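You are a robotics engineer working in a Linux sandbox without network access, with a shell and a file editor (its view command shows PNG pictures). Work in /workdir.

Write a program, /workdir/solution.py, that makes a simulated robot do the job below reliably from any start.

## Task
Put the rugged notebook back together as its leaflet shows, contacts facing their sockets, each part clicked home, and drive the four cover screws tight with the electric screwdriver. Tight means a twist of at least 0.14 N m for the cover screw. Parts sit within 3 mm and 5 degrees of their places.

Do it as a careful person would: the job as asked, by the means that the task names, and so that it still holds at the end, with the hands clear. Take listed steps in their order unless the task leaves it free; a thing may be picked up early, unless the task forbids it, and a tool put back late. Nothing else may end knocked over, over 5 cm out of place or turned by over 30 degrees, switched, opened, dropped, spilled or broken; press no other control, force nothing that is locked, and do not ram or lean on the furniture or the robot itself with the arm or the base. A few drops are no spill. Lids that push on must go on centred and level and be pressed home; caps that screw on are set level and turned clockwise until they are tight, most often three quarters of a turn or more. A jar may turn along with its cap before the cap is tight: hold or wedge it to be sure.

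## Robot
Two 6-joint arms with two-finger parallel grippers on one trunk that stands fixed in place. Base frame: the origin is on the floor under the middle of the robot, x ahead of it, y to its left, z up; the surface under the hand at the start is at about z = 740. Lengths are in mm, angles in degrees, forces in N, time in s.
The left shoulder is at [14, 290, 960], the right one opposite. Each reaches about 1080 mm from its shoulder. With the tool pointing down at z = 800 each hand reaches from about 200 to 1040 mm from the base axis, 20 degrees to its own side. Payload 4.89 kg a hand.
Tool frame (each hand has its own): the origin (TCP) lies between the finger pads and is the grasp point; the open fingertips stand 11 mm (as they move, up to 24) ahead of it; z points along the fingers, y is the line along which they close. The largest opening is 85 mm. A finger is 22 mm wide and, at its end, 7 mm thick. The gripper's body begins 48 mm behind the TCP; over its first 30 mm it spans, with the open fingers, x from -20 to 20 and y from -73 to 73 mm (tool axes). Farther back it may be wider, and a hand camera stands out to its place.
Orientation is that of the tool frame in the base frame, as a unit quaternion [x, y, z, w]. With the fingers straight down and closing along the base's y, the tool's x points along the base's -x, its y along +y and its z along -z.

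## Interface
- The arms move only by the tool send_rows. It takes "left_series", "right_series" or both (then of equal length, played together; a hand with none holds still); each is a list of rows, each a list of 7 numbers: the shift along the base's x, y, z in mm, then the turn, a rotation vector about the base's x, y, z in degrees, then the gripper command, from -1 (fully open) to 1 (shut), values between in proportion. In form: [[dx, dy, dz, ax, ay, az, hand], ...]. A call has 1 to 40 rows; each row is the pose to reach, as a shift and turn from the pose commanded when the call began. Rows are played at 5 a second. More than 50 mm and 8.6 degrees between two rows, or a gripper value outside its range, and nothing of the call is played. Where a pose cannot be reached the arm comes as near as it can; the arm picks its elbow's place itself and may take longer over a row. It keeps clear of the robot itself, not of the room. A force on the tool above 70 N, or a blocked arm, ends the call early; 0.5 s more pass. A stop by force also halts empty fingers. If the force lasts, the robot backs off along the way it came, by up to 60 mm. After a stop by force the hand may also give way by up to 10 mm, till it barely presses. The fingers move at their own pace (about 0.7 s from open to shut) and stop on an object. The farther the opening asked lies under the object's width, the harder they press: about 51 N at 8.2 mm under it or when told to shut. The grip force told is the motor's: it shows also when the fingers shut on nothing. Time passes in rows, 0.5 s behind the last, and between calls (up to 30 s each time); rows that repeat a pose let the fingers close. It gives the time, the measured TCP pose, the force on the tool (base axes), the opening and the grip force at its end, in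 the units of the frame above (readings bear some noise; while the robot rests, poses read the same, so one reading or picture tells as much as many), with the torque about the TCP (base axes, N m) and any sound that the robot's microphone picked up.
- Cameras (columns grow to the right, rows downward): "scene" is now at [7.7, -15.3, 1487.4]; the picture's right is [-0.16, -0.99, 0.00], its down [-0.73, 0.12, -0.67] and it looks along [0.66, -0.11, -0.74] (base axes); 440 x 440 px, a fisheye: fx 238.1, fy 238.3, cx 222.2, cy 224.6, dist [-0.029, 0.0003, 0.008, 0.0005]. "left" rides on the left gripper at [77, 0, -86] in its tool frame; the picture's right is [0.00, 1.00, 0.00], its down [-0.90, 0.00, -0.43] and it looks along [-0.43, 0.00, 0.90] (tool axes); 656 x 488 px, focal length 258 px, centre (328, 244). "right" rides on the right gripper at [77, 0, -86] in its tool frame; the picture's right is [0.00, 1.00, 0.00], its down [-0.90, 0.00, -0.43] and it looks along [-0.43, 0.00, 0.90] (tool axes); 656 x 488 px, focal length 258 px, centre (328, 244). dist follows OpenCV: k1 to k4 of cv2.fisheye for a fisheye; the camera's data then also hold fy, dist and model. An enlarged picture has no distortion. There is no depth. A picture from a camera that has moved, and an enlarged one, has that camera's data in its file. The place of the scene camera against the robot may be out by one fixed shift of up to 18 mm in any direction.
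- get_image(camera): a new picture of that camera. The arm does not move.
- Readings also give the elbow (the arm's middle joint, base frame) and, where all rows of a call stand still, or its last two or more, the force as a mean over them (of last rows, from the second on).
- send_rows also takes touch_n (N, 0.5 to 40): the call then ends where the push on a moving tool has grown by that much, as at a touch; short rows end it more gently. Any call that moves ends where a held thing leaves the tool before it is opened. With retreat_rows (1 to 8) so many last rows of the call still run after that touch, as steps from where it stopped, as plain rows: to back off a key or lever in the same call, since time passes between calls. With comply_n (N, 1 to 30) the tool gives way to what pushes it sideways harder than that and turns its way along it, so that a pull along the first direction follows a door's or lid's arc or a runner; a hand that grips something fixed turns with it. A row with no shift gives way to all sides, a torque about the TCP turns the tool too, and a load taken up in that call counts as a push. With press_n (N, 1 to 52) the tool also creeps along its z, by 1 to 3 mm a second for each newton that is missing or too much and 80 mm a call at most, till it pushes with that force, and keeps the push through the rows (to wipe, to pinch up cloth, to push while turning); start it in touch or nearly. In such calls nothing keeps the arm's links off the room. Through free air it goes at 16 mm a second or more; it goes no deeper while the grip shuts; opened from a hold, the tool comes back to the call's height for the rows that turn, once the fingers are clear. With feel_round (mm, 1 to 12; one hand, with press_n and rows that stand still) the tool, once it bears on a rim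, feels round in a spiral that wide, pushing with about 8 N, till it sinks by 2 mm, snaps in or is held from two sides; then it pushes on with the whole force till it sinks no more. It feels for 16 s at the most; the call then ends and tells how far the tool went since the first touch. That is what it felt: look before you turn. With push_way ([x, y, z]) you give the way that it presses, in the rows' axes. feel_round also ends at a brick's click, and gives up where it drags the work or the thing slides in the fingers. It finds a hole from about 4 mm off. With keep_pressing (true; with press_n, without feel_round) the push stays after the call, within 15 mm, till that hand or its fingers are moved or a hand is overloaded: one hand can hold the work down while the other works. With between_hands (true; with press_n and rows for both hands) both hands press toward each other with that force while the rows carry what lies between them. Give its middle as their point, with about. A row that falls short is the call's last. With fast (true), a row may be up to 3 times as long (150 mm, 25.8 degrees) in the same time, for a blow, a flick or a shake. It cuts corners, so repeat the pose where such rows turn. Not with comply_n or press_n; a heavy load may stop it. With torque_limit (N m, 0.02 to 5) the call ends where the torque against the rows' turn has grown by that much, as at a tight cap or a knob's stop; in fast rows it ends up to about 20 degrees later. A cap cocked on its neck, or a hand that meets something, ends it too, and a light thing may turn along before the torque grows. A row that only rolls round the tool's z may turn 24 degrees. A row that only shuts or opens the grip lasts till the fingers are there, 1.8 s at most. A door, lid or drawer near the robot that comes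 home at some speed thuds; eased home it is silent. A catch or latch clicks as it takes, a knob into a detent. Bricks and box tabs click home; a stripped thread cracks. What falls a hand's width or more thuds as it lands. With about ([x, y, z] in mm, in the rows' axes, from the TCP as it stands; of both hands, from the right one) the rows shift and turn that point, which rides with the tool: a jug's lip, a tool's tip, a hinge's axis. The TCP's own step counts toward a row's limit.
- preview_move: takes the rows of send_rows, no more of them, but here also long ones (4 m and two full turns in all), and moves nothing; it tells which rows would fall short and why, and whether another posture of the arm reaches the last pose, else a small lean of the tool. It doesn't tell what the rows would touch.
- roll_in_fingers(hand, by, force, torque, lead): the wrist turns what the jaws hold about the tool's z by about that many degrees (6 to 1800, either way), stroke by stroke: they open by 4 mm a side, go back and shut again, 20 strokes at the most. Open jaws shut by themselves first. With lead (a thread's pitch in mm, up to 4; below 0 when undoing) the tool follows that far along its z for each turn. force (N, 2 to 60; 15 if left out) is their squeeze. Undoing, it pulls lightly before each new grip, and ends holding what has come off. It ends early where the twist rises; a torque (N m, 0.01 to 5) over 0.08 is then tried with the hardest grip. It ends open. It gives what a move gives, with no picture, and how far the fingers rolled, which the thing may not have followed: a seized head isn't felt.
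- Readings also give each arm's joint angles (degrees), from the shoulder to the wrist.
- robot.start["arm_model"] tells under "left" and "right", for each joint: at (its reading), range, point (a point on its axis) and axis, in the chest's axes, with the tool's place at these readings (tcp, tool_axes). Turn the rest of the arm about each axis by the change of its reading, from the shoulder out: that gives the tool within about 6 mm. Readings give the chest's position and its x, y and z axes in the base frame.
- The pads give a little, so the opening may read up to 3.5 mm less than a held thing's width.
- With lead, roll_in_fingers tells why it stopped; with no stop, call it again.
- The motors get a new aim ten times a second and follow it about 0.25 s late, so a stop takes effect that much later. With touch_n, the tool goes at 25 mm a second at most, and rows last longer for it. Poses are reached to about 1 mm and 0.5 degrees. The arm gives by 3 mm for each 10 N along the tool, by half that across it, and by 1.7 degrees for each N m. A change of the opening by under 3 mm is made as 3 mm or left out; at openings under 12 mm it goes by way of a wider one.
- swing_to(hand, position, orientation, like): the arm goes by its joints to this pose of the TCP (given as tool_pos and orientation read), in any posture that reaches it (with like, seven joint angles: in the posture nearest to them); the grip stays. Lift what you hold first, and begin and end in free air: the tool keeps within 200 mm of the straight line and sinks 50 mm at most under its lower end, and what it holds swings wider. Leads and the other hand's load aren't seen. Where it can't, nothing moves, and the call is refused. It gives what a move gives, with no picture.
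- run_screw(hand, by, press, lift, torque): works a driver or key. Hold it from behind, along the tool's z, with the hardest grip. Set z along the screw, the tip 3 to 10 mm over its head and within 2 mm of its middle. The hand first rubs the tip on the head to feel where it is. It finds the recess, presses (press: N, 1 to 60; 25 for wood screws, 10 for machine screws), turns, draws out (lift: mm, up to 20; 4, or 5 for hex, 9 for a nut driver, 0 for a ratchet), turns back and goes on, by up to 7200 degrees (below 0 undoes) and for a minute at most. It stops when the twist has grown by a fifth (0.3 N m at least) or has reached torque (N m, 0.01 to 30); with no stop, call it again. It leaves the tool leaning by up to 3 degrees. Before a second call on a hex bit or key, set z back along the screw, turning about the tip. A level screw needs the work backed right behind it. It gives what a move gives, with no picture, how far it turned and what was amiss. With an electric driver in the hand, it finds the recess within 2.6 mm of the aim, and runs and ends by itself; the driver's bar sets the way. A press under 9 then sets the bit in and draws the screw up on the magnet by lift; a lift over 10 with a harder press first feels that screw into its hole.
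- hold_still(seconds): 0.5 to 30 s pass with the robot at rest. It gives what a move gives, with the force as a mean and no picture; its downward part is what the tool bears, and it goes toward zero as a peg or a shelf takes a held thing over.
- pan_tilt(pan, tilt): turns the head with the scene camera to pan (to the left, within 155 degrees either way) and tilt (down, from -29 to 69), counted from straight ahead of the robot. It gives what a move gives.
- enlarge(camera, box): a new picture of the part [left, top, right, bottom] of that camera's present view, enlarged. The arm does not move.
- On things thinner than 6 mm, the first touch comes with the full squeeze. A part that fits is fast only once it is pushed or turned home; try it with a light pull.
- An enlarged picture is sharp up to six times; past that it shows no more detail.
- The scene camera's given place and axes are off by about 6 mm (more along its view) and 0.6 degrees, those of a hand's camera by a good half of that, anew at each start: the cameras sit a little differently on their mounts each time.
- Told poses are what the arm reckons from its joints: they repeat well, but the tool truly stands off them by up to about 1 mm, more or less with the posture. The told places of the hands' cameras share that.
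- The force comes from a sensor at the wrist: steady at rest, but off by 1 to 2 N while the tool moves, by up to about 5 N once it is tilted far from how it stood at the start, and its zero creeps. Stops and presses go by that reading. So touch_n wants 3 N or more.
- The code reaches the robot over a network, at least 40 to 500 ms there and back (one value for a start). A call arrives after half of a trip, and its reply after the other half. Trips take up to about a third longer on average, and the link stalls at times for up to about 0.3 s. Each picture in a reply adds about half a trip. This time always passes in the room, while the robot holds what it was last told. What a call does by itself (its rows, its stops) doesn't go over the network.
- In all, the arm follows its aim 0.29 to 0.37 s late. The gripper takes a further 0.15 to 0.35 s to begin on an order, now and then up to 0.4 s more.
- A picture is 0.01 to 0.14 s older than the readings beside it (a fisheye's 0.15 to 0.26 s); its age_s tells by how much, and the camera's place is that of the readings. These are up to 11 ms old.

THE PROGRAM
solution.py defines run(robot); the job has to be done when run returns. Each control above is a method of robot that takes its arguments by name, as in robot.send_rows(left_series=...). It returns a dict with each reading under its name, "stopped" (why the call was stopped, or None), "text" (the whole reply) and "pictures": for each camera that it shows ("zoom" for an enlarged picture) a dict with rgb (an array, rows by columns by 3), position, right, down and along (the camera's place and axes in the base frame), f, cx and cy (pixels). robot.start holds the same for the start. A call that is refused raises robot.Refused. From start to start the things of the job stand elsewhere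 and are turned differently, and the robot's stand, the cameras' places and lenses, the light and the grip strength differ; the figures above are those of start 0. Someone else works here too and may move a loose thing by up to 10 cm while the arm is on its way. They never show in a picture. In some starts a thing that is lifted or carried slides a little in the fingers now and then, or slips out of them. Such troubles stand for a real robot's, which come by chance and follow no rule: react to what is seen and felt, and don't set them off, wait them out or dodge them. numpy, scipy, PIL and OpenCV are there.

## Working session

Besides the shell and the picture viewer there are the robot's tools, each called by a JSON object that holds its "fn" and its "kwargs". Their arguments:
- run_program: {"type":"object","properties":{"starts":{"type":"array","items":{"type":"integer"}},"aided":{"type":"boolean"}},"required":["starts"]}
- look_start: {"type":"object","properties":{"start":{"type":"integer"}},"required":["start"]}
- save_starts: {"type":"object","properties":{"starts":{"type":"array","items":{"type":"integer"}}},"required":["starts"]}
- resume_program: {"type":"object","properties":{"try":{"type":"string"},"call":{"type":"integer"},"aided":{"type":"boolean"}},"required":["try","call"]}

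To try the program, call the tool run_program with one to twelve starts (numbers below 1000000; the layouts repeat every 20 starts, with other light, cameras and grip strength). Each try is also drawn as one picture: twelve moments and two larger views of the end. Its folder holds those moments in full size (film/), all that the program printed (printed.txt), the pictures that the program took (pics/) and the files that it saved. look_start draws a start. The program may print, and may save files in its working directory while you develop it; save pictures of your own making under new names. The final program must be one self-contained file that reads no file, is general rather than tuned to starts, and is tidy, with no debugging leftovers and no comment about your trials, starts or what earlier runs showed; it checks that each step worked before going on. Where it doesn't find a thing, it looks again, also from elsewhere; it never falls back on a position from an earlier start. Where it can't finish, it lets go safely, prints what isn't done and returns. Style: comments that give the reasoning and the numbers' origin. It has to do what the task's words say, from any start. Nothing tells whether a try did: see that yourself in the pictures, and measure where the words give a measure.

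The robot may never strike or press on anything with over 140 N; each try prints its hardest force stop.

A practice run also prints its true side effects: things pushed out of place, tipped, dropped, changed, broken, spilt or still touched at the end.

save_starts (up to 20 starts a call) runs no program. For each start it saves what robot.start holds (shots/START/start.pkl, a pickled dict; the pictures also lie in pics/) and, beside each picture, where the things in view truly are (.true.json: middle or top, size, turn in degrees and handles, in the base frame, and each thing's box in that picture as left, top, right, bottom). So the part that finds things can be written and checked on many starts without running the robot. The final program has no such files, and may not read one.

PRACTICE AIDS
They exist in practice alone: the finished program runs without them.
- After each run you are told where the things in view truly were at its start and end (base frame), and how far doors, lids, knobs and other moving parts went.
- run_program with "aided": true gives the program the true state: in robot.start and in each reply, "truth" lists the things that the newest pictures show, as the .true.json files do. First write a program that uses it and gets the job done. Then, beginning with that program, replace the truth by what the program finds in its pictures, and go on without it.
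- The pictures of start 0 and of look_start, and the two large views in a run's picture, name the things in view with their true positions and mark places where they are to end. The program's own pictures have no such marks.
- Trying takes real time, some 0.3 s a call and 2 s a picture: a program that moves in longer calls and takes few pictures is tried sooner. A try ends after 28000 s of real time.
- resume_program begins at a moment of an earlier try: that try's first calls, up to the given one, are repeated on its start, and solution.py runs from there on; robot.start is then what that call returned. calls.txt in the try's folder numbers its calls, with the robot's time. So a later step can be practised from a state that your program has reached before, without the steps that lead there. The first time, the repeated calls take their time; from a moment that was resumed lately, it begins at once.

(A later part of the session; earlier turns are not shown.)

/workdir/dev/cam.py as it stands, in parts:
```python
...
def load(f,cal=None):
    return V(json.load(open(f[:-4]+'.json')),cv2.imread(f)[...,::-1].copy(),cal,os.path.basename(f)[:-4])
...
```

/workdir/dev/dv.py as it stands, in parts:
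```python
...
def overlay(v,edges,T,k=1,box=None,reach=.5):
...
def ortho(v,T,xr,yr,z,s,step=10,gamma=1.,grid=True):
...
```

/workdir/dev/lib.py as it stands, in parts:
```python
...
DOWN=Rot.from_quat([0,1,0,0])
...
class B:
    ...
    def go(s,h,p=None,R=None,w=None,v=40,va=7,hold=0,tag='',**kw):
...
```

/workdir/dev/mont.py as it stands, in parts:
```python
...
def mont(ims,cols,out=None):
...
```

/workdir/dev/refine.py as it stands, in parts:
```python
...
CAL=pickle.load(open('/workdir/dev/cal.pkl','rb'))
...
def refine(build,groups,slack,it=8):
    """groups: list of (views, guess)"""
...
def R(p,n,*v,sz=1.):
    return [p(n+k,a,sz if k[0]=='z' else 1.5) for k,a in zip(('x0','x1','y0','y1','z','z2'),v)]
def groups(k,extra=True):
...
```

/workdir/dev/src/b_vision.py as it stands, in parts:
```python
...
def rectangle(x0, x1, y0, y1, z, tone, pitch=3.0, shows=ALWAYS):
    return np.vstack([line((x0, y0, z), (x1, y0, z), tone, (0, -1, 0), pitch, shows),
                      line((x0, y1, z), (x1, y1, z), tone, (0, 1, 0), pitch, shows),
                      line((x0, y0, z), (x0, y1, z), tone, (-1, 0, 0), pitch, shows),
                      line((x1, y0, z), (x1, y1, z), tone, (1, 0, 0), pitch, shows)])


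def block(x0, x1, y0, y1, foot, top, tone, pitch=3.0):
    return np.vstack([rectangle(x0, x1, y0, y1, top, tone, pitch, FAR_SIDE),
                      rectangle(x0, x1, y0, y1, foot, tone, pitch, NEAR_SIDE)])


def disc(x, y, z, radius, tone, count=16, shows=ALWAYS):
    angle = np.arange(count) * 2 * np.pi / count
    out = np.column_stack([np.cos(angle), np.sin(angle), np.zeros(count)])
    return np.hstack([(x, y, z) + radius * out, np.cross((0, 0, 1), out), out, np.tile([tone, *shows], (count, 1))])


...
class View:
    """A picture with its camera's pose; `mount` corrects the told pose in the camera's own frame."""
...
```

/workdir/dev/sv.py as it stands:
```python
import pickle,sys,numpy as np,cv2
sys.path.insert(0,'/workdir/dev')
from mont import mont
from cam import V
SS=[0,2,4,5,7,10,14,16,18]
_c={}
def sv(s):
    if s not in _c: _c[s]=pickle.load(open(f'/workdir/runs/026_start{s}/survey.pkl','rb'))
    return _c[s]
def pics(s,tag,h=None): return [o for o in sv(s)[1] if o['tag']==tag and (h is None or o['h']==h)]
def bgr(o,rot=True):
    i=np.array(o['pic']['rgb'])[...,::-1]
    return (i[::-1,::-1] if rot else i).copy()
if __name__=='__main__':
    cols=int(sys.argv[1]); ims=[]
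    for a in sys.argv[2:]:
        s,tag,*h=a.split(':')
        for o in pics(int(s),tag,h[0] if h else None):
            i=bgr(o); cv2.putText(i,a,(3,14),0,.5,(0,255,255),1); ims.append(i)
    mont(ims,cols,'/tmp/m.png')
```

View /tmp/m.png

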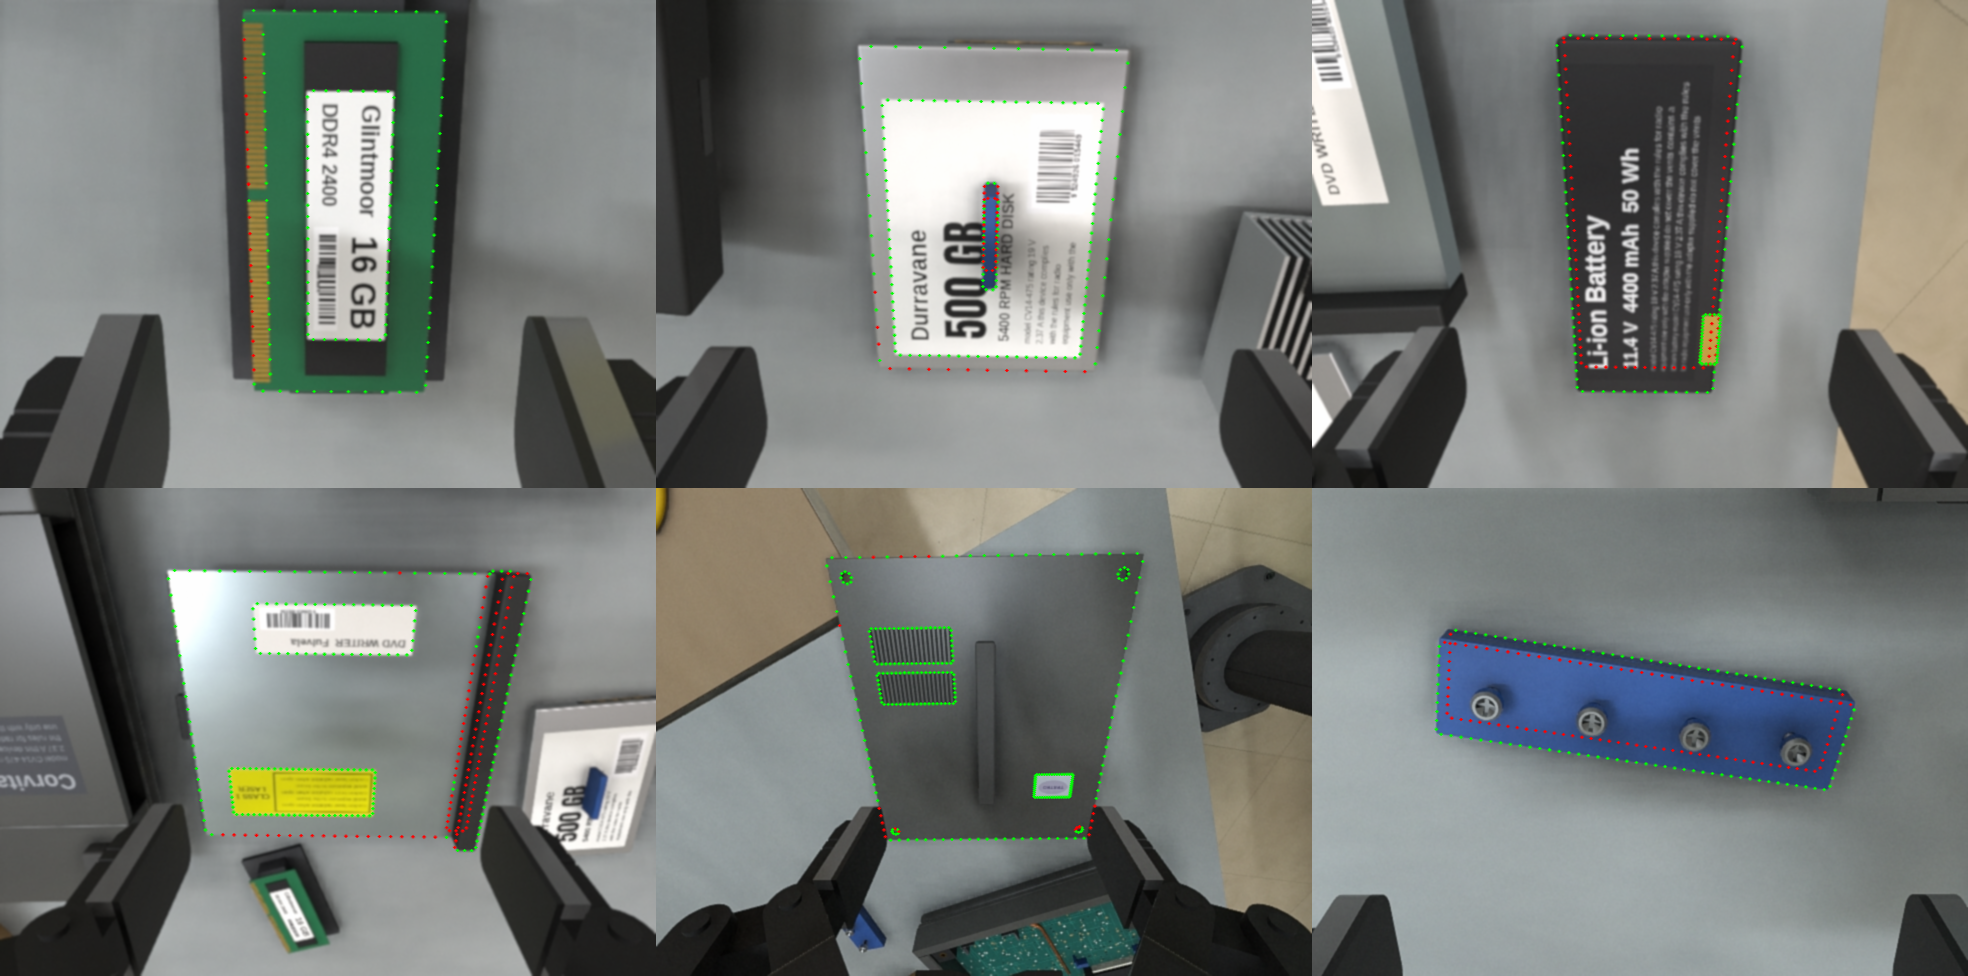

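```bash
cd /workdir; cat > /tmp/a.py <<'E'
exec(open('/workdir/dev/refine.py').read())
ims=[]
def dsk(p):
    a,b=p('hx',34.3),p('hy',49.1); z=p('z',7); t,u=p('tx',1.9),p('ty',13.6); c=p('tc',0)
    return np.vstack([rectangle(-a,a,-b,b,z,EITHER,6),rectangle(*R(p,'L',-29,29,-36,44.2),z,LIGHT,3),block(-t,t,c-u,c+u,z,p('tz',18.6),BLUE,2)])
def bat(p):
    a,b=p('hx',26.9),p('hy',64.6)
    return np.vstack([block(-a,a,-b,b,p('foot',0.5),p('top',16),DARK,4),rectangle(*R(p,'G',-27.2,-21,28,50,17),YELLOW,1.5)])
for k,f in (('disk',dsk),('battery',bat)):
    print(k); G=groups(k); E,P=refine(f,G,[1.2,1.2,.6,.3,.3,.7])
H=[(98,83),(98,-83),(-98,83),(-98,-83)]
def nb(p):
    z=p('zr',37.3)
    return np.vstack([disc(x,y,z,p('ro',3.9),YELLOW) for x,y in H]+[rectangle(*R(p,'S',13.5,46,123,159,40.1),LIGHT,3),rectangle(*R(p,'J',-48.5,-14,140.5,201,40.1),LIGHT,3),
     rectangle(*R(p,'G',28.5,33,27,48.5,24),YELLOW,2),rectangle(*R(p,'W',-72.5,-19.5,38,41,28),LIGHT,2),rectangle(*R(p,'R',-108.3,108.8,-93.8,93.3,40),DARK,8)])
G=[]
for s in SS:
    for h in('left','right'):
        M,g=CAL[s,h]; G.append(([View(o['pic'],M) for o in pics(s,'cal',h)],g))
E,P=refine(nb,G,[.5,.5,.3,.1,.1,.2]); ims.append(overlay(G[2][0][-1],E,P[2]))
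for s,h,i in((7,'right',5),(18,'right',5)):
    M,g=CAL[s,h]; ims.append(ortho(View(pics(s,'cal',h)[i]['pic'],M),P[2*SS.index(s)+1],(-95,95),(-90,85),27,4.4,gamma=.6))
mont(ims[1:],2,'/tmp/m.png')
E
time python3 /tmp/a.py
```

```text
disk
hx=34.20  hy=49.22  z=6.98  tx=1.84  ty=13.63  tc=0.16  Lx0=-29.10  Lx1=29.07  Ly0=-35.94  Ly1=44.24  tz=18.56(±0.4)
 mean off [-0.31 -0.27 -0.   -0.01  0.04  0.13] sd [0.43 0.97 0.44 0.08 0.04 0.32]
 scores [1.   0.65 0.99 0.9  0.99 0.94 1.   1.   1.   0.97 1.   0.93 0.96 0.98 0.92 0.97 0.7  0.58]
battery
hx=26.84  hy=64.84  foot=0.27(±0.8)  top=16.28(±0.3)  Gx0=-27.26  Gx1=-20.90  Gy0=27.89  Gy1=50.12  Gz=17.15(±0.3)
 mean off [ 0.11 -0.34  0.01  0.03  0.03 -0.05] sd [0.66 0.81 0.25 0.06 0.04 0.29]
 scores [0.95 0.96 0.95 0.96 0.95 0.95 0.95 0.94 0.96 0.96 0.95 0.95 0.96 0.9  0.96 0.94 0.95 0.96]
zr=37.32  ro=3.76  Sx0=13.74  Sx1=46.10  Sy0=122.76  Sy1=158.08  Sz=40.39  Jx0=-48.13  Jx1=-13.89  Jy0=139.83  Jy1=200.27(±0.3)  Jz=40.44  Gx0=31.25  Gx1=33.51(±0.3)  Gy0=27.66  Gy1=47.47(±0.3)  Gz=24.26(±0.6)  Wx0=-72.95(±0.7)  Wx1=-18.93(±0.8)  Wy0=38.72  Wy1=41.60  Wz=23.56  Rx0=-108.56  Rx1=108.53  Ry0=-93.58  Ry1=93.54  Rz=38.98
 mean off [-0.01 -0.01 -0.02 -0.   -0.01 -0.01] sd [0.02 0.02 0.03 0.01 0.02 0.01]
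 scores [0.84 0.9  0.86 0.86 0.9  0.88 0.9  0.9  0.88 0.81 0.91 0.88 0.84 0.89 0.86 0.86 0.9  0.87 0.84 0.88 0.83 0.78 0.88 0.88 0.81 0.89 0.81 0.78 0.83 0.84 0.9  0.9  0.9  0.83 0.9  0.89 0.89 0.89 0.88
 0.81 0.9  0.87 0.89 0.89 0.9  0.86 0.9  0.89 0.88 0.9  0.85 0.83 0.9  0.88 0.9  0.9  0.89 0.87 0.9  0.89 0.82 0.9  0.77 0.76 0.75 0.84 0.91 0.9  0.88 0.82 0.84 0.89 0.9  0.89 0.88 0.84 0.91 0.88
 0.85 0.9  0.89 0.8  0.89 0.89 0.86 0.9  0.81 0.78 0.9  0.88 0.86 0.88 0.89 0.8  0.88 0.88 0.83 0.9  0.83 0.86 0.89 0.87 0.86 0.9  0.83 0.79 0.84 0.87]
real	0m7.297s
user	0m5.947s
sys	0m0.667s
```

View /tmp/m.png

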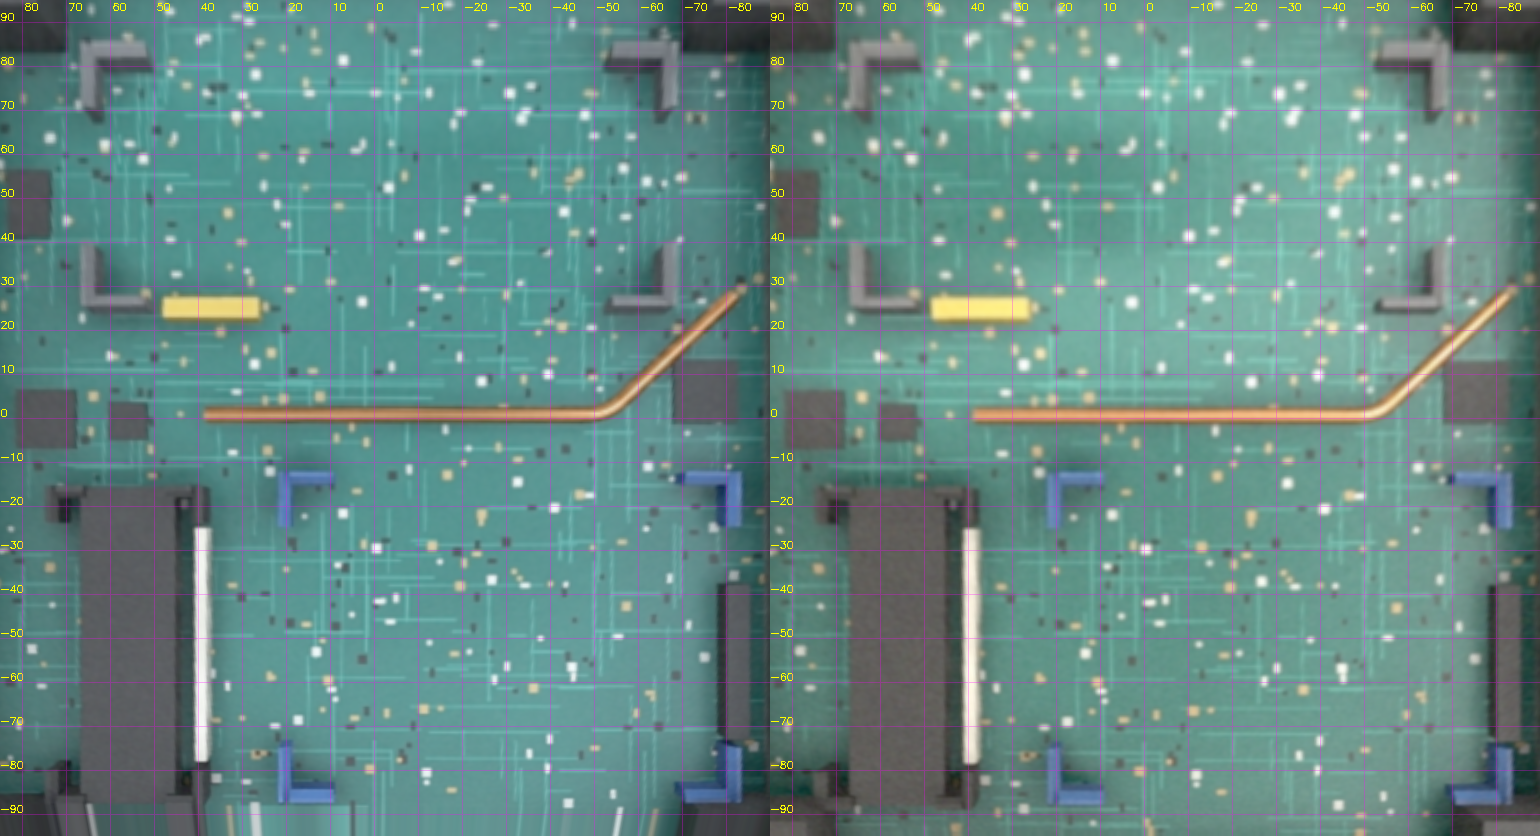

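```bash
cd /workdir; cat > /tmp/a.py <<'E'
exec(open('/workdir/dev/dv.py').read())
ims=[cv2.imread(f) for f in ['runs/024_start3/pics/227_zoom.png','runs/024_start3/pics/226_zoom.png','runs/017_start3/pics/161_left.png']]
o=pics(7,'first','right')[0]; ims.append(cv2.resize(bgr(o)[180:330,0:200],None,fx=3.25,fy=3.25,interpolation=cv2.INTER_CUBIC))
o=pics(0,'first','right')[0]; ims.append(cv2.resize(bgr(o)[60:210,150:350],None,fx=3.25,fy=3.25,interpolation=cv2.INTER_CUBIC))
ims.append(bgr(pics(18,'driver1')[0]))
mont(ims,3,'/tmp/m.png')
E
python3 /tmp/a.py
```

```text
(no output)
```

View /tmp/m.png

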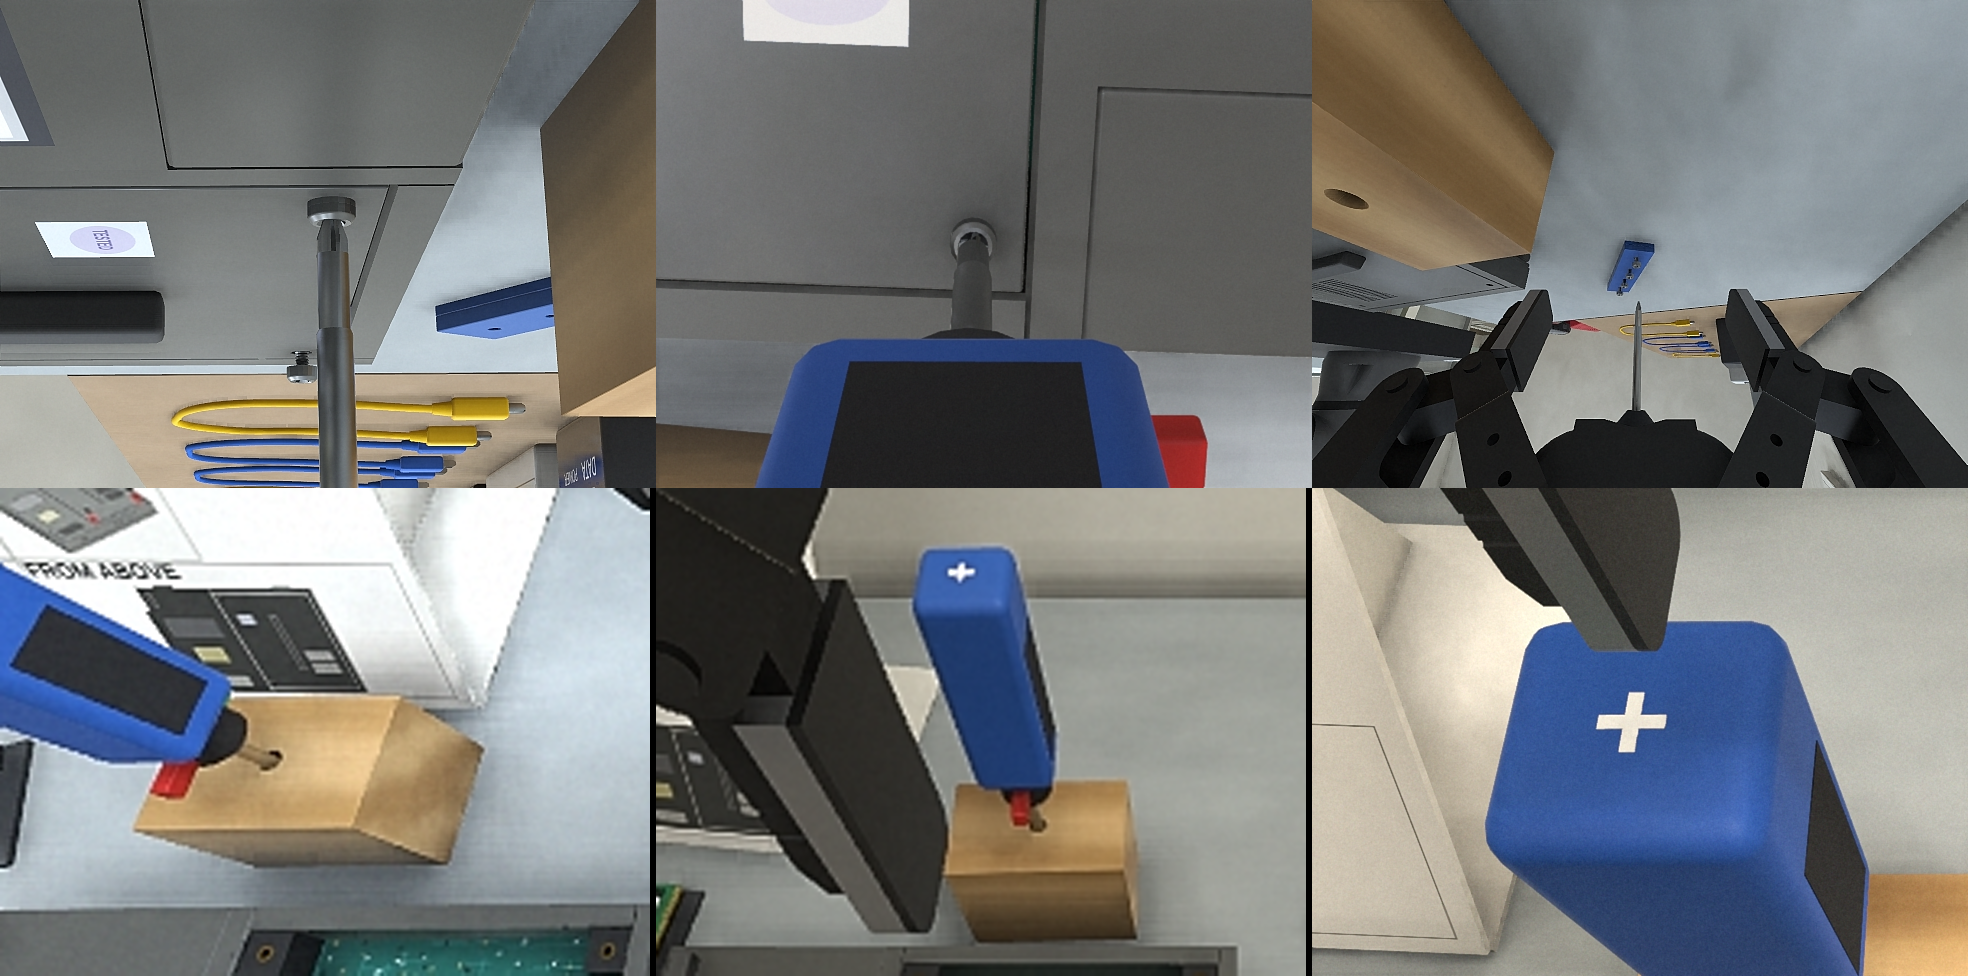

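```bash
cd /workdir; python3 - <<'E'
import glob,json
for f in sorted(glob.glob('runs/*/pics/*zoom.json')):
    d=json.load(open(f))
    if d['position'][2]>1400: print(f,{k:d[k] for k in d if k not in('rgb',)}); 
E
cat start0/pics/000_scene.json; cat > solution.py <<'E'
import sys; sys.path.insert(0,'/workdir/dev')
from lib import *
def run(robot):
    b=B(robot); out=[]
    S=robot.start['pictures']['scene']
    for h,y in (('left',560),('right',-560)):
        p=b.p(h); b.go(h,[430,y,1050],DOWN,v=48,hold=1)
    r=robot.get_image(camera='scene'); S=r['pictures']['scene']; out.append(dict(tag='scene',pic=S,truth=r.get('truth')))
    A=np.array([S['right'],S['down'],S['along']])
    def zoom(tag,P,radius):
        d=A@(np.array(P)-S['position']); th=np.arctan2(np.hypot(d[0],d[1]),d[2]); uv=np.array([S['cx'],S['cy']])+S['f']*th*d[:2]/np.hypot(d[0],d[1])
        w=S['f']*radius/np.linalg.norm(d)
        r=robot.enlarge(camera='scene',box=[int(round(x)) for x in (uv[0]-w,uv[1]-w,uv[0]+w,uv[1]+w)])
        out.append(dict(tag=tag,pic=r['pictures']['zoom'],truth=r.get('truth'))); return r.get('truth')
    T=zoom('wide',[600,0,760],400)
    N=[t for t in T if t['name']=='rugged notebook']
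    N=np.array(N[0]['centre'] if N else [590,0,760],float)
    zoom('left',N+[50,300,0],270); zoom('back',N+[200,-60,110],250); zoom('right',N+[50,-320,0],260)
    pickle.dump(out,open('scene.pkl','wb'))
E
```

```text
runs/003_start5/pics/004_zoom.json {'position': [-3.7, -3.2, 1472.5], 'right': [-0.0401, -0.9992, 0.0], 'down': [-0.8423, 0.0338, -0.538], 'along': [0.5376, -0.0216, -0.8429], 'f': 429.1, 'cx': 276.3, 'cy': 281.9, 'age_s': 0.207}
{"position": [7.7, -15.3, 1487.4], "right": [-0.1611, -0.9869, 0.0], "down": [-0.7314, 0.1194, -0.6715], "along": [0.6627, -0.1082, -0.741], "f": 238.1, "cx": 222.2, "cy": 224.6, "fy": 238.3, "dist": [-0.029, 0.0003, 0.008, 0.0005], "model": "fisheye", "age_s": 0.238}
```

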